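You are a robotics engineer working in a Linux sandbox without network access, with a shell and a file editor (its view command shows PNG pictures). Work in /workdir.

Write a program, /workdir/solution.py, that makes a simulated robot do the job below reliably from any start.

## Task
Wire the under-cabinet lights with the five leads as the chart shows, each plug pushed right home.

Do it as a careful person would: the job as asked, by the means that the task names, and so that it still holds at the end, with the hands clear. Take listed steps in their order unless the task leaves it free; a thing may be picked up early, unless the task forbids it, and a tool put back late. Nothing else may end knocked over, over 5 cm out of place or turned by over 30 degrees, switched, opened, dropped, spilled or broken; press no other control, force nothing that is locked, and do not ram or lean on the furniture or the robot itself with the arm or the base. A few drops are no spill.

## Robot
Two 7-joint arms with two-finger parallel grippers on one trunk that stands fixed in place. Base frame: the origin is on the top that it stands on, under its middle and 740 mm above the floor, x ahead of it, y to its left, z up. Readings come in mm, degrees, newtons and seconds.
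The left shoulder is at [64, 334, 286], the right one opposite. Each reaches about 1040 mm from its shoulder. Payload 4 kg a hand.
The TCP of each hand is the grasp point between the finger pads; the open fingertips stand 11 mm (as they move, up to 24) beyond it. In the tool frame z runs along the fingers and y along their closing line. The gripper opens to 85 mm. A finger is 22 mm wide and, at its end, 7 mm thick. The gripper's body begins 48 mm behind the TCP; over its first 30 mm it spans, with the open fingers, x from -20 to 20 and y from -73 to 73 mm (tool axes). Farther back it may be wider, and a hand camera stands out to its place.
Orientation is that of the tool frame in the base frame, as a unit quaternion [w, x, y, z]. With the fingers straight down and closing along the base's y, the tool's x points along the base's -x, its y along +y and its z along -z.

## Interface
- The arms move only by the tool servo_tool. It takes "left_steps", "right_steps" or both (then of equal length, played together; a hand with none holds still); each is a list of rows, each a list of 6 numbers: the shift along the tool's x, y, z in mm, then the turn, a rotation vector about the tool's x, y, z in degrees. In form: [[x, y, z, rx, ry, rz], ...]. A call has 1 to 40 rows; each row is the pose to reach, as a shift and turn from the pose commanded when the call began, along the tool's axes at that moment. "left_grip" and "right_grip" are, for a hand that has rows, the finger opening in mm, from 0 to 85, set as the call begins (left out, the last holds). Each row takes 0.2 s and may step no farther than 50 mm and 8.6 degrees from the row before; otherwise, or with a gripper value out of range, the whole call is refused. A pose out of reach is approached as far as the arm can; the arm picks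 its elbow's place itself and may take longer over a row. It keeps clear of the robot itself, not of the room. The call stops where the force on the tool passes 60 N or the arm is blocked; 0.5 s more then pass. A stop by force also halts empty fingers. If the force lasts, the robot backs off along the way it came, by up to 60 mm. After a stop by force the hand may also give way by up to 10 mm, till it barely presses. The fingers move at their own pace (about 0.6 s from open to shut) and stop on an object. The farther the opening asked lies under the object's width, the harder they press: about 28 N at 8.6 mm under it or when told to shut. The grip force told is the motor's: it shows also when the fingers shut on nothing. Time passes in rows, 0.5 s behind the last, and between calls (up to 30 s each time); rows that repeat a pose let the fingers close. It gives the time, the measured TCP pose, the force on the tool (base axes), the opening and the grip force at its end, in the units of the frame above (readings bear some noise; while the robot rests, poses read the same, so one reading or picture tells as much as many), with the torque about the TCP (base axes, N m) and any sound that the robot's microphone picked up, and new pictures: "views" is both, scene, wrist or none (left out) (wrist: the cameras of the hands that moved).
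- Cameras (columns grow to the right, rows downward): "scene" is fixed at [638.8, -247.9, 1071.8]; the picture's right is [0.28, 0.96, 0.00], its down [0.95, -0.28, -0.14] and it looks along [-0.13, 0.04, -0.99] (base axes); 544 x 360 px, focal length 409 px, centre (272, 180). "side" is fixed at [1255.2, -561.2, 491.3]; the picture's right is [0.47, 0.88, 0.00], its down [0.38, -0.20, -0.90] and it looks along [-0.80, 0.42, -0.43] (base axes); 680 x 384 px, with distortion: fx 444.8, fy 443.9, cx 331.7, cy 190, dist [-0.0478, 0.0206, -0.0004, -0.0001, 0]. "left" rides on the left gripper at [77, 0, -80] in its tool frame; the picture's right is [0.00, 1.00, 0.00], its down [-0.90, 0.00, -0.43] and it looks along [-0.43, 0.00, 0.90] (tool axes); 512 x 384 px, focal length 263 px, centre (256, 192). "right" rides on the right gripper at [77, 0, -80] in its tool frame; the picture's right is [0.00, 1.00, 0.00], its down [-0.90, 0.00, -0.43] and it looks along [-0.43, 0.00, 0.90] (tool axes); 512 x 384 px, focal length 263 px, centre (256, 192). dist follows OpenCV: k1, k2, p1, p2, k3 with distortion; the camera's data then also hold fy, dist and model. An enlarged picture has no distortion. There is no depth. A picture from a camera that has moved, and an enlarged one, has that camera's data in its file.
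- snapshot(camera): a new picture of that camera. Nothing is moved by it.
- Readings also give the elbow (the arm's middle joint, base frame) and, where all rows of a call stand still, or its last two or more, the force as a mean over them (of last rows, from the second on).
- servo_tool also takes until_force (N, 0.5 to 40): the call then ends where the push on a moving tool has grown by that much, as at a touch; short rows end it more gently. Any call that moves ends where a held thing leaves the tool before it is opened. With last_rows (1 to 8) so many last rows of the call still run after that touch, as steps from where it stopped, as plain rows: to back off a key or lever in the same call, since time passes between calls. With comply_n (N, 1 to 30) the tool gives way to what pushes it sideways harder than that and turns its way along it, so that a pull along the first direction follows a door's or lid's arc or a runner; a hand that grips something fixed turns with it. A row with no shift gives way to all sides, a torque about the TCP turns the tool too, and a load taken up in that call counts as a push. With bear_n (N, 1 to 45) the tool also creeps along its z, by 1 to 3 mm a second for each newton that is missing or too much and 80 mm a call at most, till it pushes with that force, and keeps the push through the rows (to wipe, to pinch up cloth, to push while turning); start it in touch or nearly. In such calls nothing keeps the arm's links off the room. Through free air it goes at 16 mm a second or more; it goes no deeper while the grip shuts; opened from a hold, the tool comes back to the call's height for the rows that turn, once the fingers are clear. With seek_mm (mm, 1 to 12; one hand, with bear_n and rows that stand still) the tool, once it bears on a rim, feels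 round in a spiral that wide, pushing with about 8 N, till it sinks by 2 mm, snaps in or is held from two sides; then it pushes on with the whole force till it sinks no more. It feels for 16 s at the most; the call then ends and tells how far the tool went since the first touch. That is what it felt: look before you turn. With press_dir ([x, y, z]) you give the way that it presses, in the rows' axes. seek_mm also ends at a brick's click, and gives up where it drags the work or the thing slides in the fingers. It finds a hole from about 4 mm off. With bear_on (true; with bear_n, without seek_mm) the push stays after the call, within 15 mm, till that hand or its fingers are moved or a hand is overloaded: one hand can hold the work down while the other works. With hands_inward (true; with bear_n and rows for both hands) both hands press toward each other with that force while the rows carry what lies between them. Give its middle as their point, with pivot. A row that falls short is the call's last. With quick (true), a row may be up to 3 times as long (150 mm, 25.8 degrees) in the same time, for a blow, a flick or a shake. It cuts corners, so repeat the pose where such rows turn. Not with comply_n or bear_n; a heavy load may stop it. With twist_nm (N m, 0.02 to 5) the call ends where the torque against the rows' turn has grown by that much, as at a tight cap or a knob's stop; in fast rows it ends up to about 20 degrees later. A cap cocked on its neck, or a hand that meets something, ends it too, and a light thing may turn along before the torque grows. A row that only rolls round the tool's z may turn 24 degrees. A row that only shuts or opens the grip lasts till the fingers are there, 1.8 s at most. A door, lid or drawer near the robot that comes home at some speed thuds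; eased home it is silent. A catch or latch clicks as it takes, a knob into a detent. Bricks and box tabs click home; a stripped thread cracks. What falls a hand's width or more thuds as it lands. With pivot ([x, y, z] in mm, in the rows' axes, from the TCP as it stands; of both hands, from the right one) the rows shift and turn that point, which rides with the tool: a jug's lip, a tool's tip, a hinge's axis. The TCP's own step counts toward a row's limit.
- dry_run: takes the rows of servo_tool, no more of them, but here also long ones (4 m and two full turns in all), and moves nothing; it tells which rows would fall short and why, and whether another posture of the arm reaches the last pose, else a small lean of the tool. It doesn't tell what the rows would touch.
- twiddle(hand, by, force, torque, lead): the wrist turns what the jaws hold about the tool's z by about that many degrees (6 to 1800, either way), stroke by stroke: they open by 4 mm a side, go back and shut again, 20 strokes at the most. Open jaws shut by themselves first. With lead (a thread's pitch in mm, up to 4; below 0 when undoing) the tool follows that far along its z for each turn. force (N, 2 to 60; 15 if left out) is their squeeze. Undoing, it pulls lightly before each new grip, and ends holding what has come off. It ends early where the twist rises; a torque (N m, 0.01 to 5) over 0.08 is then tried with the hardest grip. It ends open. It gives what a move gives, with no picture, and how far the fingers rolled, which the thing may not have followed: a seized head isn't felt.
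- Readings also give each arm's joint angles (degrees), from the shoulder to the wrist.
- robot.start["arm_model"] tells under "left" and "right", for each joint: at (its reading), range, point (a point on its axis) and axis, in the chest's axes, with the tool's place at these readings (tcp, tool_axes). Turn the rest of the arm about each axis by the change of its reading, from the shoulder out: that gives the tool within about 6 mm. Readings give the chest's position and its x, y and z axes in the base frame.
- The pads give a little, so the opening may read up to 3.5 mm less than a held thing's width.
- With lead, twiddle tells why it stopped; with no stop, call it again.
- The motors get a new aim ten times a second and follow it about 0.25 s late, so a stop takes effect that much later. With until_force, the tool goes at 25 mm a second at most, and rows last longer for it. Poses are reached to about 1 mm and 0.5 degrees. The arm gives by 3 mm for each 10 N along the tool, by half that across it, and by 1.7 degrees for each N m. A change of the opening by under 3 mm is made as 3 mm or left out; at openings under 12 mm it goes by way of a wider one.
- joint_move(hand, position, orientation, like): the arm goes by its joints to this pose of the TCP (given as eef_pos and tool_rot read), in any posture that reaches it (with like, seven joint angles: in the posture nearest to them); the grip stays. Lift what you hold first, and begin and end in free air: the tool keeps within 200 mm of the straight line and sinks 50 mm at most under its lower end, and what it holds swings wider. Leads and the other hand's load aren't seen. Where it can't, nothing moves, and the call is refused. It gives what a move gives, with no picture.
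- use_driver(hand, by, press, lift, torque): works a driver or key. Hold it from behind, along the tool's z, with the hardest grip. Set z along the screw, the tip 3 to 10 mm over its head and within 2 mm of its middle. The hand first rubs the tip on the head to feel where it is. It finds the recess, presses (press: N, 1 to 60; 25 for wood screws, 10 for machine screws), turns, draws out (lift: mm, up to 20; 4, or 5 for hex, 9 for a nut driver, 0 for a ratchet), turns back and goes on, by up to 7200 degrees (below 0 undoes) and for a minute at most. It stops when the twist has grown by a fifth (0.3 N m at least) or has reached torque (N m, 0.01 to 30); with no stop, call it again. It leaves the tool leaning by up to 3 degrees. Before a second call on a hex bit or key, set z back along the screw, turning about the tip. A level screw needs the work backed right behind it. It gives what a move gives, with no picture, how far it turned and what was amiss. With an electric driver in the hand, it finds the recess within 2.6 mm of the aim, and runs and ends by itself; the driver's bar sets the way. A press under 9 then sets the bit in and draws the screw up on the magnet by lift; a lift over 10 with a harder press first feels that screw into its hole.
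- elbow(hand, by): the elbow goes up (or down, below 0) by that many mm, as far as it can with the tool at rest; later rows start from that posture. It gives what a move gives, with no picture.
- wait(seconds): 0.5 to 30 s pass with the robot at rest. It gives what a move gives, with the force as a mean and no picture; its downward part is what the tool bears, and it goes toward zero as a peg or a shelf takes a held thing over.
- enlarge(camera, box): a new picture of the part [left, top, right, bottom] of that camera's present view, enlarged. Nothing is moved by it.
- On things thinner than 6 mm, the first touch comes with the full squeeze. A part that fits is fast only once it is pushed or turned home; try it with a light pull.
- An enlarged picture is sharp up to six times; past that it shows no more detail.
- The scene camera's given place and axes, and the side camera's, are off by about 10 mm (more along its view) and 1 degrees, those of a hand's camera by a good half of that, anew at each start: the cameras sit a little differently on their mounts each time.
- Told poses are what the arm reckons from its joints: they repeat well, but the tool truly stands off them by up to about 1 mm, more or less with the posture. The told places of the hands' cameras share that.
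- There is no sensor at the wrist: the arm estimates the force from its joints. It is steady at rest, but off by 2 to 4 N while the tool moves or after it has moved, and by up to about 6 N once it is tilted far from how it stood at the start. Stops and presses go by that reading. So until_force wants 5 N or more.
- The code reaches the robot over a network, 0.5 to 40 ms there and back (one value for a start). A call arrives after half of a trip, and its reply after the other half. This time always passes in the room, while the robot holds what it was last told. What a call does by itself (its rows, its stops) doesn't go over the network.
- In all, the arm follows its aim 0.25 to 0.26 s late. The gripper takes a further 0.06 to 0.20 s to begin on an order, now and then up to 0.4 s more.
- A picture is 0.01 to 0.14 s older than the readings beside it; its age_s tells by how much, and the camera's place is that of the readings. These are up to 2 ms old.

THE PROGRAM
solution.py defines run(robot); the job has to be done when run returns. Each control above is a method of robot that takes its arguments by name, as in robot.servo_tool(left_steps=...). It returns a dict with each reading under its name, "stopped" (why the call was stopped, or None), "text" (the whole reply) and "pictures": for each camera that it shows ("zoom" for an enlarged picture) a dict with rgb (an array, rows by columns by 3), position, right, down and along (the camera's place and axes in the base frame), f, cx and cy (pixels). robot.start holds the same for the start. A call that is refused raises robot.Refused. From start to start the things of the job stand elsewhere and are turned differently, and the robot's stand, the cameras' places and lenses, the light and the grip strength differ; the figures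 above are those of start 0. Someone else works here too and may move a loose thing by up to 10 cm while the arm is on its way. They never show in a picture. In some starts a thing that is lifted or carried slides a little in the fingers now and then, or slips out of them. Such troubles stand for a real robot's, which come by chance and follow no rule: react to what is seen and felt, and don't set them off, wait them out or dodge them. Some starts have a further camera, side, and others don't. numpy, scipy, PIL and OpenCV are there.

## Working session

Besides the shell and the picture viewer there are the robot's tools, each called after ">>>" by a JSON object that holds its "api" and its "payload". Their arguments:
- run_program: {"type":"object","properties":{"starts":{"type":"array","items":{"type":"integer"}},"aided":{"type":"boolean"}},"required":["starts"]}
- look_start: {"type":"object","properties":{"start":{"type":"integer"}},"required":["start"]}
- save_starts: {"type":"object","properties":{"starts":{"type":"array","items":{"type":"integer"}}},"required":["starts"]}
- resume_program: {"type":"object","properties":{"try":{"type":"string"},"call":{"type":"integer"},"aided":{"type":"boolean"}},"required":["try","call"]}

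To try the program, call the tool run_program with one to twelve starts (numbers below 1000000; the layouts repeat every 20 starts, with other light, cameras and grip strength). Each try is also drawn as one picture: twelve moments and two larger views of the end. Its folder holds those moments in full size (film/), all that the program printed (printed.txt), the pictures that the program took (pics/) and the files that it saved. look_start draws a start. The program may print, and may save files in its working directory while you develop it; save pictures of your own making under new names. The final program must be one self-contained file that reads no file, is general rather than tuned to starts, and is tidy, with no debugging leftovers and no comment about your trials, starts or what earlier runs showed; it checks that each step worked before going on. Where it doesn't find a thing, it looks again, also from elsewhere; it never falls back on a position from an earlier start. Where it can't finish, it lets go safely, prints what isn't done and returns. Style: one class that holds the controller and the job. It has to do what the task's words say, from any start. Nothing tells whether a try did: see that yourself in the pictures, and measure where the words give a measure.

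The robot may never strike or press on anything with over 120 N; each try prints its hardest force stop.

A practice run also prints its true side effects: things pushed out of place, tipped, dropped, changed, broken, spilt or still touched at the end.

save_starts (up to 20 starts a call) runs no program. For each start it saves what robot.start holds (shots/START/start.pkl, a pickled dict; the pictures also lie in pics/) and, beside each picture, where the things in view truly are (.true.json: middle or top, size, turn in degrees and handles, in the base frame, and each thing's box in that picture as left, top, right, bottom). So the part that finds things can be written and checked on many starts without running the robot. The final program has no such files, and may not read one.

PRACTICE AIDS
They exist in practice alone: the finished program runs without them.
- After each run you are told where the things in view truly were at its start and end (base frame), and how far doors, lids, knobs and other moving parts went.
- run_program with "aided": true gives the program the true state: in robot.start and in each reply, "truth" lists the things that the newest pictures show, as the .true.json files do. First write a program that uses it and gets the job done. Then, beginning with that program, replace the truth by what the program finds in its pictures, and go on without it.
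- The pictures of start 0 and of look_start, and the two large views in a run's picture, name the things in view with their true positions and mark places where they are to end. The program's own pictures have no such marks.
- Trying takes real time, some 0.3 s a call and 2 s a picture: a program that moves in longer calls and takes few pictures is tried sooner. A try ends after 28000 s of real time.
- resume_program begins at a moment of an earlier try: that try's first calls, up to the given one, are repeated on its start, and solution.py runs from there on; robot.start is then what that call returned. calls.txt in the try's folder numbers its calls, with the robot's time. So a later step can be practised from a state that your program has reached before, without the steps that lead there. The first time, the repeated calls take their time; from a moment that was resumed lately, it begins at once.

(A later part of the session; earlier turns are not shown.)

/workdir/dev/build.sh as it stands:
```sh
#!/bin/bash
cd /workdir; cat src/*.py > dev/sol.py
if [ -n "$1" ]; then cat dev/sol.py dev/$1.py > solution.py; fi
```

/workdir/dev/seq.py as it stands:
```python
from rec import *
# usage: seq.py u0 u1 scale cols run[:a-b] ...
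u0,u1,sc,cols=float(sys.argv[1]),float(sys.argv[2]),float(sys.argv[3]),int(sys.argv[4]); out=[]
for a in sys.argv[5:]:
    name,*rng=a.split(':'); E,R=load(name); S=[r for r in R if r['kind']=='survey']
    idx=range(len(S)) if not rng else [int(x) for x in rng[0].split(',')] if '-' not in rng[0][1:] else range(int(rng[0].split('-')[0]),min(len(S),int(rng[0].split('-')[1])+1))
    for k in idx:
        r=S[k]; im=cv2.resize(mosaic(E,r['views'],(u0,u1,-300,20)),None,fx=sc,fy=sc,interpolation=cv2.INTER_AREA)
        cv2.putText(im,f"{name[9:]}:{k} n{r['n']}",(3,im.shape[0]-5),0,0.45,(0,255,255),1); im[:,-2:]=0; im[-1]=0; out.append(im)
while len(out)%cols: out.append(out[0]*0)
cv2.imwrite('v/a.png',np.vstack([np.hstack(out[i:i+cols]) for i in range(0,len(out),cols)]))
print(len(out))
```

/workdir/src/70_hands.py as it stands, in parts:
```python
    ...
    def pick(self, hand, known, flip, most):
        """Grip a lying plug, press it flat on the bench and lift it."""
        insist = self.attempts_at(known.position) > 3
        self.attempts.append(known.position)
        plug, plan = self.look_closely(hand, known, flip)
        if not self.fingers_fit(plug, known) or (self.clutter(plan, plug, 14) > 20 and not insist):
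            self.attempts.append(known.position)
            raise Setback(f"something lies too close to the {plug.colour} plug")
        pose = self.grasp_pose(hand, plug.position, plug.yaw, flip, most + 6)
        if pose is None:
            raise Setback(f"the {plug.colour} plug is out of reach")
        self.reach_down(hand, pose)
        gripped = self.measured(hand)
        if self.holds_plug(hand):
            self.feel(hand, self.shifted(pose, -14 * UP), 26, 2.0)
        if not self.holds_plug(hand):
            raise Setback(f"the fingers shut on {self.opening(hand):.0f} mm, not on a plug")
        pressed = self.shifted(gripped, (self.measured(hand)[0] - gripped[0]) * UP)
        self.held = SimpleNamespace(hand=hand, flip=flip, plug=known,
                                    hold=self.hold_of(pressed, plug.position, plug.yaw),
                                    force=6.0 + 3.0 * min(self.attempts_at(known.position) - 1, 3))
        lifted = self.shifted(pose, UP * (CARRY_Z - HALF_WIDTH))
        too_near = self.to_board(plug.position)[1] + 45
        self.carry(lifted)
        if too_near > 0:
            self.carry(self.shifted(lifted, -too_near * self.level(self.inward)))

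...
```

>>> {"api": "resume_program", "payload": {"try": "018_start51", "call": 321, "aided": true}}

```text
start 51: the program ran to its end; ended at 486 s after 60 calls; force stops 0; side effects: none; picture: runs/019_start51/film.png
truly, at the start (base frame, mm): red lead middle [399.0, -335.0, 4.0]; red plug middle [337.0, -268.0, 7.0], turned 27.0 degrees; red plug middle [383.0, -245.0, 7.0], turned 27.0 degrees; black lead middle [431.0, -355.0, 3.0]; black plug middle [443.0, -264.0, 7.0], turned -23.0 degrees; black plug middle [491.0, -286.0, 7.0], turned -24.0 degrees; white lead middle [499.0, -246.0, 3.0]; white plug middle [434.0, -160.0, 7.0], turned -2.0 degrees; white plug middle [486.0, -162.0, 7.0], turned -2.0 degrees; white lead middle [740.0, -307.0, 3.0]; white plug middle [673.0, -228.0, 7.0], turned 26.0 degrees; white plug middle [720.0, -205.0, 7.0], turned 26.0 degrees; white lead middle [787.0, -376.0, 3.0]; white plug middle [782.0, -272.0, 7.0], turned -12.0 degrees; white plug middle [833.0, -283.0, 7.0], turned -12.0 degrees; wiring chart middle [465.0, 306.0, 133.0], turned 0.0 degrees
truly, at the end (base frame, mm): red lead middle [351.0, -205.0, 21.0]; red plug middle [300.0, -122.0, 33.0], turned 0.0 degrees; red plug middle [365.0, -122.0, 33.0], turned 0.0 degrees; black lead middle [426.0, -207.0, 19.0]; black plug middle [409.0, -122.0, 34.0], turned 0.0 degrees; black plug middle [466.0, -122.0, 33.0], turned 0.0 degrees; white lead middle [623.0, -202.0, 22.0]; white plug middle [506.0, -123.0, 33.0], turned 0.0 degrees; white plug middle [725.0, -122.0, 33.0], turned 0.0 degrees; white lead middle [631.0, -221.0, 16.0]; white plug middle [596.0, -122.0, 33.0], turned 0.0 degrees; white plug middle [665.0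, -123.0, 33.0], turned 0.0 degrees; white lead middle [667.0, -203.0, 23.0]; white plug middle [551.0, -122.0, 33.0], turned 0.0 degrees; white plug middle [785.0, -123.0, 33.0], turned 0.0 degrees; wiring chart middle [465.0, 306.0, 133.0], turned 0.0 degrees
All five leads are in, and each plug is home.
TRUE [(0, 1), (2, 3), (4, 8), (6, 7), (5, 9)] seated 10 t 486 cpu 2 {}
```

```bash
cd /workdir && sed -n '/^HOVER/,/^PUSH/p' runs/019_start51/log.txt | sed 's/J \[.*//' | cut -c1-150 | grep -v "{'until_force': np"; grep "^GAP" runs/019_start51/log.txt | awk '{printf "%s:%s ",$2,$3}'
```

```text
HOVER 333 right black [91, -52] -16 score 0.88 err [-0.6 -0.2 -2.5] -1 tilt 79 clutter 0 0
   # 334 servo right 3 {'right_grip': 21.0} [390.8, -166.8, 89.9] [0.4, 0.6, -0.5] 20.8 [] 
   # 335 servo right 14 {'until_force': 8} [390.6, -166.9, 28.4] [-0.6, 1.4, 1.7] 20.8 [] 
   # 336 servo right 4 {'right_grip': 0.0} [390.6, -166.8, 28.5] [-0.6, 1.3, 1.8] 12.7 [] 
   # 337 servo right 8 {'until_force': 26} [390.5, -167.0, 26.5] [0.7, -0.4, 0.7] 12.7 ['stopped in row 8 (right hand) F'] 
HAND 338 grip true-model [-0.3  0.4  1.5] dyaw 0 tilt 86 w 12.7
INSERT 2
   # 342 servo right 2 {} [408.8, -150.3, 53.0] [0.3, 1.5, 1.2] 12.7 [] 
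   # 343 servo right 3 {'until_force': 7} [409.5, -140.6, 53.1] [0.4, -0.5, -2.0] 12.7 [] 
HAND 344 pre true-model [-0.5  0.5  1.9] dyaw 0 tilt 85 w 12.7
   # 345 servo right 2 {} [409.4, -137.4, 53.4] [-1.3, -0.7, -1.2] 12.7 [] 
   # 346 servo right 2 {} [409.0, -135.0, 53.2] [-1.4, -0.6, -2.0] 12.7 [] 
   # 347 servo right 2 {} [409.2, -133.3, 53.4] [-1.1, -3.5, -0.5] 12.7 [] 
   # 348 servo right 2 {} [409.0, -131.9, 52.9] [-1.0, -5.4, 0.5] 12.7 [] 
   # 349 servo right 2 {} [409.2, -130.7, 53.5] [-1.1, -8.1, 0.2] 12.7 [] 
   # 350 servo right 2 {} [409.1, -129.4, 53.2] [-2.8, -12.2, 3.2] 12.7 [] 
   # 351 servo right 2 {} [409.1, -128.9, 53.1] [-0.3, -15.6, 1.7] 12.7 [] 
   # 352 servo right 2 {} [409.1, -128.6, 53.2] [-0.8, -22.1, 2.9] 12.7 [] 
   # 353 servo right 2 {} [409.2, -128.5, 53.2] [0.1, -25.7, 1.9] 12.7 [] 
   # 354 servo right 2 {} [409.0, -125.5, 52.8] [-0.2, -25.9, 0.8] 12.7 ['heard: snap'] 
   # 355 servo right 2 {} [408.9, -125.2, 52.6] [1.3, -29.9, -0.8] 12.7 [] 
   # 356 servo right 2 {} [409.2, -123.2, 52.2] [0.7, -33.2, 1.8] 13.3 [] 
   # 357 servo right 4 {} [409.1, -123.3, 52.0] [0.0, -0.6, -1.3] 12.7 [] 
PUSH True calls 13 depth/side/up [13.1 -0.  -1.2] ang 0.2
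0:0.2 1:0.2 2:0.3 3:-0.5 4:1.0 5:1.3 6:1.3 7:1.2 8:0.6 9:1.3 
```

```bash
cd /workdir && sed -i 's/-14 \* UP), 26, 2.0)/-14 * UP), 25, 2.0)/' src/70_hands.py && dev/build.sh x_job
```

```text
(no output)
```

>>> {"api": "run_program", "payload": {"starts": [60,63,67,52,53,54,55,56,58], "aided": true}}

```text
start 60: the program ran to its end; ended at 529 s after 426 calls; force stops 0; side effects: none; picture: runs/020_start60/film.png
truly, at the start (base frame, mm): red lead middle [216.0, -248.0, 3.0]; red plug middle [199.0, -158.0, 7.0], turned -6.0 degrees; red plug middle [251.0, -163.0, 7.0], turned -6.0 degrees; black lead middle [395.0, -314.0, 3.0]; black plug middle [412.0, -224.0, 7.0], turned -27.0 degrees; black plug middle [458.0, -248.0, 7.0], turned -27.0 degrees; white lead middle [538.0, -254.0, 3.0]; white plug middle [562.0, -152.0, 7.0], turned -28.0 degrees; white plug middle [608.0, -177.0, 7.0], turned -28.0 degrees; white lead middle [627.0, -351.0, 3.0]; white plug middle [595.0, -252.0, 7.0], turned 3.0 degrees; white plug middle [647.0, -249.0, 7.0], turned 3.0 degrees; white lead middle [726.0, -380.0, 2.0]; white plug middle [760.0, -281.0, 7.0], turned -34.0 degrees; white plug middle [803.0, -310.0, 7.0], turned -34.0 degrees; wiring chart middle [555.0, 297.0, 133.0], turned -3.0 degrees
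truly, at the end (base frame, mm): red lead middle [333.0, -208.0, 18.0]; red plug middle [300.0, -122.0, 33.0], turned 0.0 degrees; red plug middle [365.0, -122.0, 33.0], turned 0.0 degrees; black lead middle [438.0, -208.0, 18.0]; black plug middle [409.0, -122.0, 33.0], turned 0.0 degrees; black plug middle [466.0, -122.0, 33.0], turned 0.0 degrees; white lead middle [634.0, -221.0, 16.0]; white plug middle [596.0, -122.0, 33.0], turned 0.0 degrees; white plug middle [665.0, -122.0, 33.0], turned 0.0 degrees; white lead middle [615.0, -206.0, 22.0]; white plug middle [506.0, -122.0, 33.0], turned 0.0 degrees; white plug middle [725.0, -122.0, 33.0], turned 0.0 degrees; white lead middle [667.0, -202.0, 24.0]; white plug middle [551.0, -122.0, 33.0], turned 0.0 degrees; white plug middle [785.0, -122.0, 33.0], turned 0.0 degrees; wiring chart middle [555.0, 297.0, 133.0], turned -3.0 degrees
All five leads are in, and each plug is home.
TRUE [(0, 1), (2, 3), (6, 7), (4, 8), (5, 9)] seated 10 t 529 cpu 29 {}

start 63: the program ran to its end; ended at 559 s after 450 calls; force stops 0; side effects: none; picture: runs/020_start63/film.png
truly, at the start (base frame, mm): red lead middle [753.0, 323.0, 3.0]; red plug middle [745.0, 232.0, 7.0], turned 158.0 degrees; red plug middle [697.0, 252.0, 7.0], turned 158.0 degrees; black lead middle [532.0, 314.0, 3.0]; black plug middle [569.0, 230.0, 7.0], turned -173.0 degrees; black plug middle [518.0, 223.0, 7.0], turned -172.0 degrees; white lead middle [508.0, 254.0, 4.0]; white plug middle [523.0, 150.0, 7.0], turned 173.0 degrees; white plug middle [471.0, 157.0, 7.0], turned 173.0 degrees; white lead middle [274.0, 263.0, 3.0]; white plug middle [327.0, 177.0, 7.0], turned -157.0 degrees; white plug middle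 [279.0, 157.0, 7.0], turned -157.0 degrees; white lead middle [214.0, 357.0, 3.0]; white plug middle [232.0, 254.0, 7.0], turned 175.0 degrees; white plug middle [180.0, 259.0, 7.0], turned 175.0 degrees
truly, at the end (base frame, mm): red lead middle [668.0, 208.0, 18.0]; red plug middle [700.0, 122.0, 33.0], turned 180.0 degrees; red plug middle [635.0, 122.0, 33.0], turned 180.0 degrees; black lead middle [562.0, 208.0, 18.0]; black plug middle [591.0, 122.0, 33.0], turned 180.0 degrees; black plug middle [534.0, 122.0, 33.0], turned 180.0 degrees; white lead middle [384.0, 206.0, 21.0]; white plug middle [494.0, 122.0, 33.0], turned -179.0 degrees; white plug middle [275.0, 122.0, 33.0], turned 180.0 degrees; white lead middle [381.0, 220.0, 16.0]; white plug middle [404.0, 122.0, 33.0], turned 180.0 degrees; white plug middle [335.0, 122.0, 33.0], turned 180.0 degrees; white lead middle [333.0, 202.0, 24.0]; white plug middle [449.0, 122.0, 33.0], turned -180.0 degrees; white plug middle [215.0, 122.0, 33.0], turned 180.0 degrees; wiring chart middle [602.0, -296.0, 133.0], turned -178.0 degrees
Setback: something lies too close to the black plug.
All five leads are in, and each plug is home.
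TRUE [(0, 1), (2, 3), (4, 8), (6, 7), (5, 9)] seated 10 t 559 cpu 33 {'tug': 1}

start 67: the program ran to its end; ended at 522 s after 419 calls; force stops 0; side effects: none; picture: runs/020_start67/film.png
truly, at the start (base frame, mm): red lead middle [662.0, 348.0, 3.0]; red plug middle [718.0, 277.0, 7.0], turned -158.0 degrees; red plug middle [670.0, 257.0, 7.0], turned -158.0 degrees; black lead middle [514.0, 266.0, 3.0]; black plug middle [578.0, 200.0, 7.0], turned -153.0 degrees; black plug middle [531.0, 176.0, 7.0], turned -153.0 degrees; white lead middle [374.0, 260.0, 3.0]; white plug middle [449.0, 189.0, 7.0], turned -148.0 degrees; white plug middle [405.0, 161.0, 7.0], turned -148.0 degrees; white lead middle [250.0, 299.0, 5.0]; white plug middle [305.0, 209.0, 7.0], turned -161.0 degrees; white plug middle [262.0, 199.0, 7.0], turned -158.0 degrees; white lead middle [227.0, 294.0, 4.0]; white plug middle [198.0, 194.0, 7.0], turned 148.0 degrees; white plug middle [153.0, 222.0, 7.0], turned 152.0 degrees; wiring chart middle [598.0, -283.0, 133.0], turned 179.0 degrees
truly, at the end (base frame, mm): red lead middle [668.0, 208.0, 18.0]; red plug middle [700.0, 122.0, 33.0], turned 180.0 degrees; red plug middle [635.0, 122.0, 33.0], turned 180.0 degrees; black lead middle [562.0, 208.0, 18.0]; black plug middle [591.0, 122.0, 33.0], turned 180.0 degrees; black plug middle [534.0, 122.0, 33.0], turned 180.0 degrees; white lead middle [369.0, 220.0, 15.0]; white plug middle [404.0, 122.0, 33.0], turned 180.0 degrees; white plug middle [335.0, 122.0, 33.0], turned 180.0 degrees; white lead middle [389.0, 184.0, 25.0]; white plug middle [494.0, 122.0, 33.0], turned -180.0 degrees; white plug middle [275.0, 122.0, 33.0], turned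 179.0 degrees; white lead middle [335.0, 191.0, 28.0]; white plug middle [449.0, 122.0, 33.0], turned -179.0 degrees; white plug middle [215.0, 122.0, 33.0], turned 180.0 degrees; wiring chart middle [598.0, -283.0, 133.0], turned 179.0 degrees
All five leads are in, and each plug is home.
TRUE [(0, 1), (2, 3), (6, 7), (4, 8), (5, 9)] seated 10 t 522 cpu 31 {}

start 52: the program ran to its end; ended at 535 s after 426 calls; force stops 0; side effects: none; picture: runs/020_start52/film.png
truly, at the start (base frame, mm): red lead middle [264.0, -368.0, 3.0]; red plug middle [243.0, -279.0, 7.0], turned -3.0 degrees; red plug middle [295.0, -282.0, 7.0], turned -3.0 degrees; black lead middle [459.0, -291.0, 3.0]; black plug middle [407.0, -216.0, 7.0], turned 18.0 degrees; black plug middle [456.0, -200.0, 7.0], turned 18.0 degrees; white lead middle [574.0, -296.0, 3.0]; white plug middle [503.0, -220.0, 7.0], turned 29.0 degrees; white plug middle [548.0, -195.0, 7.0], turned 29.0 degrees; white lead middle [669.0, -273.0, 3.0]; white plug middle [681.0, -169.0, 7.0], turned -21.0 degrees; white plug middle [729.0, -188.0, 7.0], turned -21.0 degrees; white lead middle [947.0, -260.0, 3.0]; white plug middle [871.0, -189.0, 7.0], turned 32.0 degrees; white plug middle [916.0, -161.0, 7.0], turned 32.0 degrees; wiring chart middle [421.0, 307.0, 133.0], turned 8.0 degrees
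truly, at the end (base frame, mm): red lead middle [333.0, -208.0, 18.0]; red plug middle [300.0, -122.0, 33.0], turned 0.0 degrees; red plug middle [365.0, -122.0, 33.0], turned 0.0 degrees; black lead middle [438.0, -208.0, 18.0]; black plug middle [409.0, -122.0, 33.0], turned 0.0 degrees; black plug middle [466.0, -122.0, 33.0], turned 0.0 degrees; white lead middle [616.0, -206.0, 21.0]; white plug middle [506.0, -122.0, 33.0], turned 1.0 degrees; white plug middle [725.0, -122.0, 33.0], turned 0.0 degrees; white lead middle [631.0, -221.0, 16.0]; white plug middle [596.0, -122.0, 33.0], turned 0.0 degrees; white plug middle [665.0, -122.0, 33.0], turned 0.0 degrees; white lead middle [667.0, -202.0, 22.0]; white plug middle [551.0, -122.0, 33.0], turned 1.0 degrees; white plug middle [785.0, -122.0, 33.0], turned 0.0 degrees; wiring chart middle [421.0, 307.0, 133.0], turned 8.0 degrees
All five leads are in, and each plug is home.
TRUE [(0, 1), (2, 3), (4, 8), (6, 7), (5, 9)] seated 10 t 535 cpu 28 {}

start 53: the program ran to its end; ended at 689 s after 694 calls; force stops 0; side effects: none; picture: runs/020_start53/film.png
truly, at the start (base frame, mm): red lead middle [243.0, -299.0, 3.0]; red plug middle [242.0, -207.0, 7.0], turned -15.0 degrees; red plug middle [292.0, -221.0, 7.0], turned -15.0 degrees; black lead middle [393.0, -339.0, 4.0]; black plug middle [399.0, -248.0, 7.0], turned -21.0 degrees; black plug middle [448.0, -266.0, 7.0], turned -20.0 degrees; white lead middle [405.0, -257.0, 3.0]; white plug middle [431.0, -156.0, 7.0], turned -29.0 degrees; white plug middle [476.0, -182.0, 7.0], turned -29.0 degrees; white lead middle [708.0, -259.0, 3.0]; white plug middle [632.0, -188.0, 7.0], turned 32.0 degrees; white plug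 middle [676.0, -160.0, 7.0], turned 32.0 degrees; white lead middle [846.0, -301.0, 3.0]; white plug middle [857.0, -198.0, 7.0], turned -21.0 degrees; white plug middle [905.0, -216.0, 7.0], turned -21.0 degrees; wiring chart middle [563.0, 295.0, 133.0], turned 1.0 degrees
truly, at the end (base frame, mm): red lead middle [333.0, -208.0, 18.0]; red plug middle [300.0, -122.0, 33.0], turned 0.0 degrees; red plug middle [365.0, -122.0, 33.0], turned 0.0 degrees; black lead middle [432.0, -208.0, 18.0]; black plug middle [409.0, -122.0, 33.0], turned 0.0 degrees; black plug middle [466.0, -122.0, 33.0], turned 0.0 degrees; white lead middle [607.0, -206.0, 21.0]; white plug middle [506.0, -122.0, 33.0], turned 1.0 degrees; white plug middle [724.0, -123.0, 33.0], turned -3.0 degrees; white lead middle [632.0, -221.0, 16.0]; white plug middle [596.0, -122.0, 33.0], turned 0.0 degrees; white plug middle [665.0, -122.0, 33.0], turned 0.0 degrees; white lead middle [668.0, -202.0, 23.0]; white plug middle [551.0, -122.0, 33.0], turned 1.0 degrees; white plug middle [785.0, -122.0, 33.0], turned 0.0 degrees; wiring chart middle [563.0, 295.0, 133.0], turned 1.0 degrees
Setback: something lies too close to the black plug.
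Setback: the black plug is no longer where it was.
Setback: the black plug is no longer where it was.
Setback: something lies too close to the black plug.
All five leads are in, and each plug is home.
TRUE [(0, 1), (2, 3), (4, 8), (6, 7), (5, 9)] seated 10 t 689 cpu 61 {'tug': 2}

start 54: the program ran to its end; ended at 658 s after 523 calls; force stops 0; side effects: none; picture: runs/020_start54/film.png
truly, at the start (base frame, mm): red lead middle [284.0, -300.0, 3.0]; red plug middle [210.0, -246.0, 7.0], turned 37.0 degrees; red plug middle [252.0, -215.0, 7.0], turned 37.0 degrees; black lead middle [438.0, -350.0, 3.0]; black plug middle [448.0, -259.0, 7.0], turned -23.0 degrees; black plug middle [496.0, -278.0, 7.0], turned -23.0 degrees; white lead middle [542.0, -258.0, 3.0]; white plug middle [568.0, -155.0, 7.0], turned -34.0 degrees; white plug middle [611.0, -184.0, 7.0], turned -34.0 degrees; white lead middle [671.0, -266.0, 3.0]; white plug middle [686.0, -163.0, 7.0], turned -23.0 degrees; white plug middle [734.0, -183.0, 7.0], turned -23.0 degrees; white lead middle [879.0, -333.0, 3.0]; white plug middle [804.0, -261.0, 7.0], turned 31.0 degrees; white plug middle [848.0, -234.0, 7.0], turned 31.0 degrees; wiring chart middle [409.0, 299.0, 133.0], turned -1.0 degrees
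truly, at the end (base frame, mm): red lead middle [333.0, -208.0, 18.0]; red plug middle [300.0, -122.0, 33.0], turned 0.0 degrees; red plug middle [365.0, -122.0, 33.0], turned 0.0 degrees; black lead middle [436.0, -208.0, 18.0]; black plug middle [409.0, -122.0, 33.0], turned 0.0 degrees; black plug middle [466.0, -122.0, 33.0], turned 0.0 degrees; white lead middle [637.0, -221.0, 16.0]; white plug middle [596.0, -122.0, 33.0], turned 0.0 degrees; white plug middle [665.0, -122.0, 33.0], turned 0.0 degrees; white lead middle [615.0, -206.0, 21.0]; white plug middle [506.0, -122.0, 33.0], turned 1.0 degrees; white plug middle [725.0, -122.0, 33.0], turned -1.0 degrees; white lead middle [668.0, -202.0, 23.0]; white plug middle [551.0, -122.0, 33.0], turned 0.0 degrees; white plug middle [785.0, -122.0, 33.0], turned 0.0 degrees; wiring chart middle [409.0, 299.0, 133.0], turned -1.0 degrees
Setback: something lies too close to the black plug.
Setback: the black plug is no longer where it was.
Setback: a plug stands out of its socket.
Setback: a plug stands out of its socket.
All five leads are in, and each plug is home.
TRUE [(0, 1), (2, 3), (6, 7), (4, 8), (5, 9)] seated 10 t 658 cpu 37 {'tug': 2}

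start 55: the program ran to its end; ended at 543 s after 431 calls; force stops 0; side effects: none; picture: runs/020_start55/film.png
truly, at the start (base frame, mm): red lead middle [334.0, -333.0, 3.0]; red plug middle [266.0, -272.0, 7.0], turned 31.0 degrees; red plug middle [311.0, -245.0, 7.0], turned 31.0 degrees; black lead middle [364.0, -240.0, 3.0]; black plug middle [319.0, -160.0, 7.0], turned 12.0 degrees; black plug middle [370.0, -149.0, 7.0], turned 12.0 degrees; white lead middle [552.0, -268.0, 3.0]; white plug middle [496.0, -181.0, 7.0], turned 18.0 degrees; white plug middle [545.0, -165.0, 7.0], turned 18.0 degrees; white lead middle [686.0, -255.0, 3.0]; white plug middle [649.0, -157.0, 7.0], turned 6.0 degrees; white plug middle [701.0, -152.0, 7.0], turned 6.0 degrees; white lead middle [827.0, -376.0, 2.0]; white plug middle [762.0, -294.0, 7.0], turned 24.0 degrees; white plug middle [810.0, -273.0, 7.0], turned 24.0 degrees; wiring chart middle [476.0, 315.0, 133.0], turned -3.0 degrees
truly, at the end (base frame, mm): red lead middle [333.0, -208.0, 18.0]; red plug middle [300.0, -122.0, 33.0], turned 0.0 degrees; red plug middle [365.0, -122.0, 33.0], turned 0.0 degrees; black lead middle [438.0, -209.0, 17.0]; black plug middle [409.0, -123.0, 32.0], turned 0.0 degrees; black plug middle [466.0, -122.0, 33.0], turned 0.0 degrees; white lead middle [614.0, -205.0, 20.0]; white plug middle [506.0, -122.0, 33.0], turned 0.0 degrees; white plug middle [725.0, -122.0, 33.0], turned 0.0 degrees; white lead middle [628.0, -219.0, 14.0]; white plug middle [596.0, -122.0, 33.0], turned 0.0 degrees; white plug middle [665.0, -122.0, 33.0], turned 0.0 degrees; white lead middle [668.0, -202.0, 22.0]; white plug middle [551.0, -122.0, 33.0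], turned 1.0 degrees; white plug middle [785.0, -122.0, 33.0], turned 0.0 degrees; wiring chart middle [476.0, 315.0, 133.0], turned -3.0 degrees
All five leads are in, and each plug is home.
TRUE [(0, 1), (2, 3), (4, 8), (6, 7), (5, 9)] seated 10 t 543 cpu 28 {}

start 56: the program ran to its end; ended at 592 s after 479 calls; force stops 0; side effects: none; picture: runs/020_start56/film.png
truly, at the start (base frame, mm): red lead middle [250.0, -261.0, 3.0]; red plug middle [230.0, -172.0, 7.0], turned -4.0 degrees; red plug middle [282.0, -176.0, 7.0], turned -4.0 degrees; black lead middle [440.0, -328.0, 3.0]; black plug middle [430.0, -236.0, 7.0], turned -11.0 degrees; black plug middle [481.0, -246.0, 7.0], turned -11.0 degrees; white lead middle [627.0, -290.0, 3.0]; white plug middle [574.0, -201.0, 7.0], turned 16.0 degrees; white plug middle [624.0, -187.0, 7.0], turned 14.0 degrees; white lead middle [733.0, -333.0, 3.0]; white plug middle [694.0, -237.0, 7.0], turned 11.0 degrees; white plug middle [735.0, -230.0, 7.0], turned 6.0 degrees; white lead middle [820.0, -349.0, 3.0]; white plug middle [771.0, -258.0, 7.0], turned 13.0 degrees; white plug middle [822.0, -246.0, 7.0], turned 13.0 degrees; wiring chart middle [464.0, 340.0, 133.0], turned -2.0 degrees
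truly, at the end (base frame, mm): red lead middle [333.0, -208.0, 18.0]; red plug middle [300.0, -122.0, 33.0], turned 0.0 degrees; red plug middle [365.0, -122.0, 33.0], turned 0.0 degrees; black lead middle [438.0, -208.0, 18.0]; black plug middle [409.0, -122.0, 33.0], turned 0.0 degrees; black plug middle [466.0, -122.0, 33.0], turned 0.0 degrees; white lead middle [627.0, -209.0, 30.0]; white plug middle [596.0, -122.0, 33.0], turned 0.0 degrees; white plug middle [665.0, -122.0, 33.0], turned 0.0 degrees; white lead middle [599.0, -113.0, 60.0]; white plug middle [506.0, -123.0, 33.0], turned 0.0 degrees; white plug middle [725.0, -122.0, 33.0], turned 0.0 degrees; white lead middle [668.0, -201.0, 17.0]; white plug middle [551.0, -122.0, 33.0], turned 1.0 degrees; white plug middle [785.0, -122.0, 33.0], turned 0.0 degrees; wiring chart middle [464.0, 340.0, 133.0], turned -2.0 degrees
Setback: something holds the right hand back.
Setback: something holds the right hand back.
Setback: something holds the right hand back.
Setback: the right arm stopped in row 8 (right hand): the arm was blocked; the commanded pose is now the measured one.
All five leads are in, and each plug is home.
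TRUE [(0, 1), (2, 3), (6, 7), (4, 8), (5, 9)] seated 10 t 592 cpu 28 {'seek': 1}

start 58: the program ran to its end; ended at 523 s after 424 calls; force stops 0; side effects: none; picture: runs/020_start58/film.png
truly, at the start (base frame, mm): red lead middle [769.0, 342.0, 3.0]; red plug middle [783.0, 251.0, 7.0], turned 172.0 degrees; red plug middle [732.0, 258.0, 7.0], turned 172.0 degrees; black lead middle [511.0, 296.0, 3.0]; black plug middle [577.0, 233.0, 7.0], turned -150.0 degrees; black plug middle [532.0, 207.0, 7.0], turned -150.0 degrees; white lead middle [417.0, 289.0, 3.0]; white plug middle [452.0, 191.0, 7.0], turned -175.0 degrees; white plug middle [401.0, 186.0, 7.0], turned -175.0 degrees; white lead middle [282.0, 259.0, 3.0]; white plug middle [287.0, 156.0, 7.0], turned 168.0 degrees; white plug middle [236.0, 166.0, 7.0], turned 168.0 degrees; white lead middle [164.0, 330.0, 3.0]; white plug middle [176.0, 226.0, 7.0], turned 172.0 degrees; white plug middle [124.0, 234.0, 7.0], turned 172.0 degrees
truly, at the end (base frame, mm): red lead middle [668.0, 208.0, 18.0]; red plug middle [700.0, 122.0, 33.0], turned 180.0 degrees; red plug middle [635.0, 122.0, 33.0], turned 180.0 degrees; black lead middle [563.0, 208.0, 17.0]; black plug middle [591.0, 122.0, 33.0], turned 180.0 degrees; black plug middle [534.0, 122.0, 32.0], turned 180.0 degrees; white lead middle [371.0, 221.0, 16.0]; white plug middle [404.0, 122.0, 33.0], turned 180.0 degrees; white plug middle [335.0, 122.0, 33.0], turned 180.0 degrees; white lead middle [385.0, 206.0, 21.0]; white plug middle [494.0, 122.0, 33.0], turned -179.0 degrees; white plug middle [275.0, 122.0, 33.0], turned 180.0 degrees; white lead middle [333.0, 202.0, 23.0]; white plug middle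 [449.0, 122.0, 33.0], turned -179.0 degrees; white plug middle [215.0, 122.0, 33.0], turned -180.0 degrees; wiring chart middle [593.0, -312.0, 133.0], turned 180.0 degrees
All five leads are in, and each plug is home.
TRUE [(0, 1), (2, 3), (6, 7), (4, 8), (5, 9)] seated 10 t 523 cpu 29 {}
```

```bash
cd /workdir && python3 dev/anom.py '020_start5[346]' | grep -v "joint_move" | cut -c1-150; python3 dev/anom.py '020_start6*' | grep -v "joint_move" | cut -c1-150; python3 dev/seq.py 100 640 0.52 6 020_start56:4-9 020_start56:10-15
```

```text
== runs/020_start53
      SURVEY 182 looks 5 pairs ok True margin 334 min score 0.0 err 3
  PICK right black [248, -99] flip False most 42
      HOVER 185 right black [249, -98] -10 score 0.51 err [ 0.4 -1.1 -1.5] -1 tilt 84 clutter 18 57
      SETBACK 185 something lies too close to the black plug
      SURVEY 225 looks 5 pairs ok True margin 334 min score 0.0 err 3
  PICK right black [262, -107] flip False most 42
      HOVER 228 right black [264, -105] 11 score 0.43 err [-0.3 -0.2 -0.5] 1 tilt 90 clutter 22 83
      SETBACK 228 the black plug is no longer where it was
      SURVEY 268 looks 5 pairs ok True margin 334 min score 0.3 err 8
      SURVEY 338 looks 5 pairs ok True margin 9999 min score 0.0 err 3
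      SURVEY 398 looks 4 pairs ok True margin 9999 min score 0.0 err 22
  PICK left red [-39, -101] flip False most 30
      HOVER 402 left red [-50, -88] 48 score 0.55 err [-5.2 -0.9 -0.5] 1 tilt 90 clutter 0 0
      SURVEY 463 looks 4 pairs ok True margin 9999 min score 0.51 err 3
      SURVEY 502 looks 1 pairs ok True margin 9999 min score 0.35 err 13
  PICK right black [279, -95] flip False most 42
      HOVER 506 right black [277, -101] -147 score 0.42 err [ 1.5  2.9 -0.5] -150 tilt 90 clutter 53 87
      SETBACK 506 the black plug is no longer where it was
      SURVEY 523 looks 2 pairs ok True margin 9999 min score 0.37 err 12
      TUG 573 black [260, -85] True [242, -128]
  PICK right black [269, -115] flip False most 30
      HOVER 621 right black [269, -115] -5 score 0.65 err [-0.4  0.1 -0.5] -1 tilt 90 clutter 25 47
      SETBACK 621 something lies too close to the black plug
      TUG 636 black [269, -115] True [261, -150]
== runs/020_start54
  PICK right red [-50, -103] flip False most 30
      HOVER 38 right red [-50, -105] 38 score 0.95 err [ 0.7  2.6 -0.5] 1 tilt 90 clutter 0 0
  PICK right black [147, -147] flip False most 30
      HOVER 112 right black [146, -148] -22 score 0.80 err [ 0.3  2.5 -0.5] 1 tilt 90 clutter 0 0
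  PICK right black [194, -163] flip False most 30
      HOVER 148 right black [195, -164] -40 score 0.59 err [ 0.4  0.8 -0.5] -2 tilt 90 clutter 46 67
      SETBACK 148 something lies too close to the black plug
      GAP 8 2.3
      GAP 6 2.0
      TUG 317 black [195, -157] True [165, -161]
  PICK left black [163, -156] flip False most 30
      HOVER 329 left black [157, -155] -83 score 0.43 err [-7.   4.1 -0.5] 5 tilt 90 clutter 0 0
      SETBACK 329 the black plug is no longer where it was
      TUG 345 black [163, -156] True [132, -156]
  PICK left black [134, -157] flip False most 30
      HOVER 357 left black [129, -155] -88 score 0.46 err [-7.8  3.9 -0.5] 6 tilt 90 clutter 0 0
      HAND 362 grip true-model [ 8.4 -0.   0.5] dyaw 1 tilt 90 w 13.2
  PICK left black [134, -157] flip False most 30 > 3
      HAND 368 pre true-model [8.2 0.2 0.1] dyaw 0 tilt 90 w 12.7
      GAP 7 2.1
      GAP 8 2.5
      GAP 9 2.8
  PICK right white [492, -112] flip True most 30 > 9
         # 491 ser['stops so far: 1', 'stopped in row 2 (right hand): the arm was blocked; the commanded pose is now the measured one'] J [24, 74, 37,
      PUSH False calls 13 depth/side/up [ 7.4 -0.9 -0.6] ang 0.2
      GAP 9 2.8
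      GAP 9 2.8
         # 514 ser['stops so far: 2', 'stopped in row 2 (right hand): the arm was blocked; the commanded pose is now the measured one'] J [24, 73, 35,
      PUSH False calls 14 depth/side/up [ 7.1 -0.7 -0.2] ang 0.3
      GAP 9 3.1
      GAP 9 2.5
== runs/020_start56
  PICK right red [-18, -65] flip False most 30 > 1
      SEEK
         # 128 ser['the right tool went since the first touch: [0.5, 2.7, 0.6]', 'stopped in row 2 (right hand): it sank and bears again, or is held f
  PICK right white [471, -147] flip False most 30 > 5
         # 374 ser['stops so far: 1', 'stopped in row 8 (right hand): the arm was blocked; the commanded pose is now the measured one'] J [35, 55, 32,
      SETBACK 374 the right arm stopped in row 8 (right hand): the arm was blocked; the commanded pose is now the measured one
         # 375 ser['stops so far: 2', 'stopped in row 1 (right hand): the arm was blocked; the commanded pose is now the measured one'] J [35, 52, 31,
      GAP 4 2.5
  PICK right white [490, -124] flip True most 30 > 9
         # 442 ser['stops so far: 3', 'stopped in row 2 (right hand): the arm was blocked (hand on something outside); the commanded pose is now the m
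      PUSH False calls 17 depth/side/up [13.4 -0.3 -0.1] ang 0.3
      GAP 8 2.5
         # 470 ser['stops so far: 4', 'stopped in row 2 (right hand): the arm was blocked; the commanded pose is now the measured one'] J [28, 71, 41,
      PUSH False calls 13 depth/side/up [ 8.  -0.1 -0.1] ang 0.3
      GAP 8 1.9
== runs/020_start60
== runs/020_start63
  PICK left black [247, -102] flip False most 42
      HOVER 224 left black [247, -102] -15 score 0.71 err [-0.9 -0.2 -0.5] 0 tilt 90 clutter 29 48
      SETBACK 224 something lies too close to the black plug
      TUG 315 black [244, -96] True [216, -113]
== runs/020_start67
6
```

```bash
cd /workdir && grep -n "^INSERT\|^PICK\|^HAND" runs/020_start56/log.txt | tail -14 | cut -c1-110; awk '/^   # 33[89] |^   # 34[0-9] |^   # 35[0-6] |^   # 36[6-9] |^   # 37[0-9] /' runs/020_start56/log.txt | sed "s/'stops so far: [0-9]',\? \?//; s/the commanded pose is now the measured one//; s/right_grip/g/; s/np.float64//; s/until_force/uf/; s/servo right//" | cut -c1-170
```

```text
245:INSERT 4
250:HAND 276 pre true-model [-0.3 -0.2  0.3] dyaw 0 tilt 90 w 12.9
271:PICK right white [425, -121] flip False most 30
278:HAND 307 grip true-model [-0.6 -0.5  0.5] dyaw 0 tilt 90 w 12.9
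280:INSERT 8
285:HAND 313 pre true-model [-0.4 -0.1 -0.1] dyaw 0 tilt 90 w 13.3
309:PICK right white [471, -147] flip False most 30
317:HAND 348 grip true-model [-1.1 -0.   0.5] dyaw 0 tilt 90 w 13.3
319:INSERT 5
324:HAND 354 pre true-model [-0.5  0.2  0.3] dyaw 0 tilt 90 w 12.9
353:PICK right white [490, -124] flip True most 30
360:HAND 392 grip true-model [ 0.1 -0.3  0.5] dyaw 0 tilt 90 w 12.9
362:INSERT 9
367:HAND 398 pre true-model [-0.3  0.2 -0.4] dyaw 0 tilt 90 w 13.3
   # 340 dry_r right 3 {} None None None ['every row is in reach'] J []
   # 341  12 {'g': 21.0} [751.5, -196.3, 106.0] [-0.1, -0.3, 1.4] 20.7 [] J [17, 66, 26, 33, -24, 82, -79]
   # 343  3 {'g': 21.0} [772.5, -259.2, 91.5] [-0.2, -0.8, 1.4] 20.7 [] J [10, 72, 26, 20, -24, 89, -78]
   # 344  2 {'g': 21.0} [771.9, -260.0, 89.3] [-0.4, -0.4, 0.7] 20.7 [] J [10, 72, 26, 21, -24, 88, -78]
   # 345  14 {'uf': 8} [771.9, -260.2, 27.6] [-1.0, 0.2, 2.7] 20.7 [] J [10, 75, 25, 27, -25, 80, -76]
   # 346  4 {'g': 0.0} [771.9, -260.2, 27.6] [-1.0, 0.3, 2.8] 13.3 [] J [10, 75, 25, 27, -25, 80, -76]
   # 347  8 {'uf': 25} [772.4, -260.0, 27.8] [-7.5, -0.3, 19.7] 13.3 [] J [10, 75, 25, 27, -24, 80, -76]
   # 349  6 {'uf': (6.0)} [771.4, -261.1, 62.1] [-0.8, -0.8, -1.0] 12.9 [] J [10, 74, 25, 23, -24, 86, -77]
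   # 350  24 {'uf': (6.0)} [550.8, -149.8, 74.5] [1.0, -2.3, 1.0] 12.9 [] J [37, 45, 29, 89, -26, 52, -89]
   # 351  3 {'uf': (6.0)} [550.8, -149.7, 54.3] [1.1, 0.0, 1.5] 12.9 [] J [37, 47, 28, 90, -27, 50, -88]
   # 352  2 {} [550.8, -149.8, 54.2] [1.1, 0.0, 1.5] 12.9 [] J [37, 47, 28, 90, -27, 50, -88]
   # 353  4 {'uf': 7} [550.2, -138.7, 54.0] [0.1, -2.0, 0.6] 12.9 [] J [38, 48, 28, 89, -27, 50, -90]
   # 355  2 {} [550.7, -136.1, 54.1] [0.9, -2.1, 0.5] 12.9 [] J [38, 48, 28, 89, -27, 50, -90]
   # 356  2 {} [550.4, -133.4, 53.8] [0.7, -3.2, 1.9] 12.9 [] J [38, 48, 28, 89, -27, 50, -90]
   # 366  4 {} [551.2, -125.1, 53.9] [1.4, 0.0, 0.4] 12.9 [] J [39, 48, 28, 88, -27, 50, -91]
   # 367  4 {'g': 21.0} [550.7, -125.9, 53.8] [0.4, -0.3, 1.2] 20.7 [] J [39, 48, 29, 88, -27, 51, -91]
   # 368  5 {'uf': 7} [550.8, -126.0, 98.9] [-0.3, -0.4, -1.5] 20.7 [] J [40, 44, 30, 86, -24, 56, -93]
   # 369  3 {'g': 21.0} [553.7, -73.1, 101.8] [6.3, -13.4, -8.0] 21.1 [] J [44, 47, 31, 79, -24, 60, -100]
   # 370  2 {'g': 21.0} [552.8, -69.1, 103.6] [8.7, -22.3, -13.7] 21.8 [] J [45, 47, 31, 79, -24, 61, -100]
   # 371  2 {'g': 21.0} [552.2, -67.3, 105.4] [10.8, -28.4, -17.1] 21.8 [] J [45, 47, 30, 79, -25, 61, -100]
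   # 372  2 {'g': 21.0} [551.9, -66.6, 106.7] [11.3, -30.5, -20.6] 21.8 [] J [45, 47, 30, 79, -24, 61, -100]
   # 374  13 {'g': 21.0} [522.0, -181.3, 76.3] [-0.5, -4.8, -8.8] 20.7 ['stopped in row 8 (right hand): the arm was blocked; '] J [35, 55, 32, 73, -21, 78, -92]
   # 375  4 {'g': 21.0} [527.9, -172.6, 96.5] [0.2, -3.1, -10.5] 20.7 ['stopped in row 1 (right hand): the arm was blocked; '] J [35, 52, 31, 73, -20, 79, -92]
   # 376  5 {'uf': 7} [547.6, -162.7, 169.5] [0.6, -1.6, 0.2] 20.7 [] J [34, 47, 31, 66, -19, 86, -94]
   # 377  9 {'g': 21.0} [548.6, -317.3, 425.4] [-0.9, -0.8, 0.3] 20.7 [] J [17, 27, 36, 53, -20, 105, -79]
```

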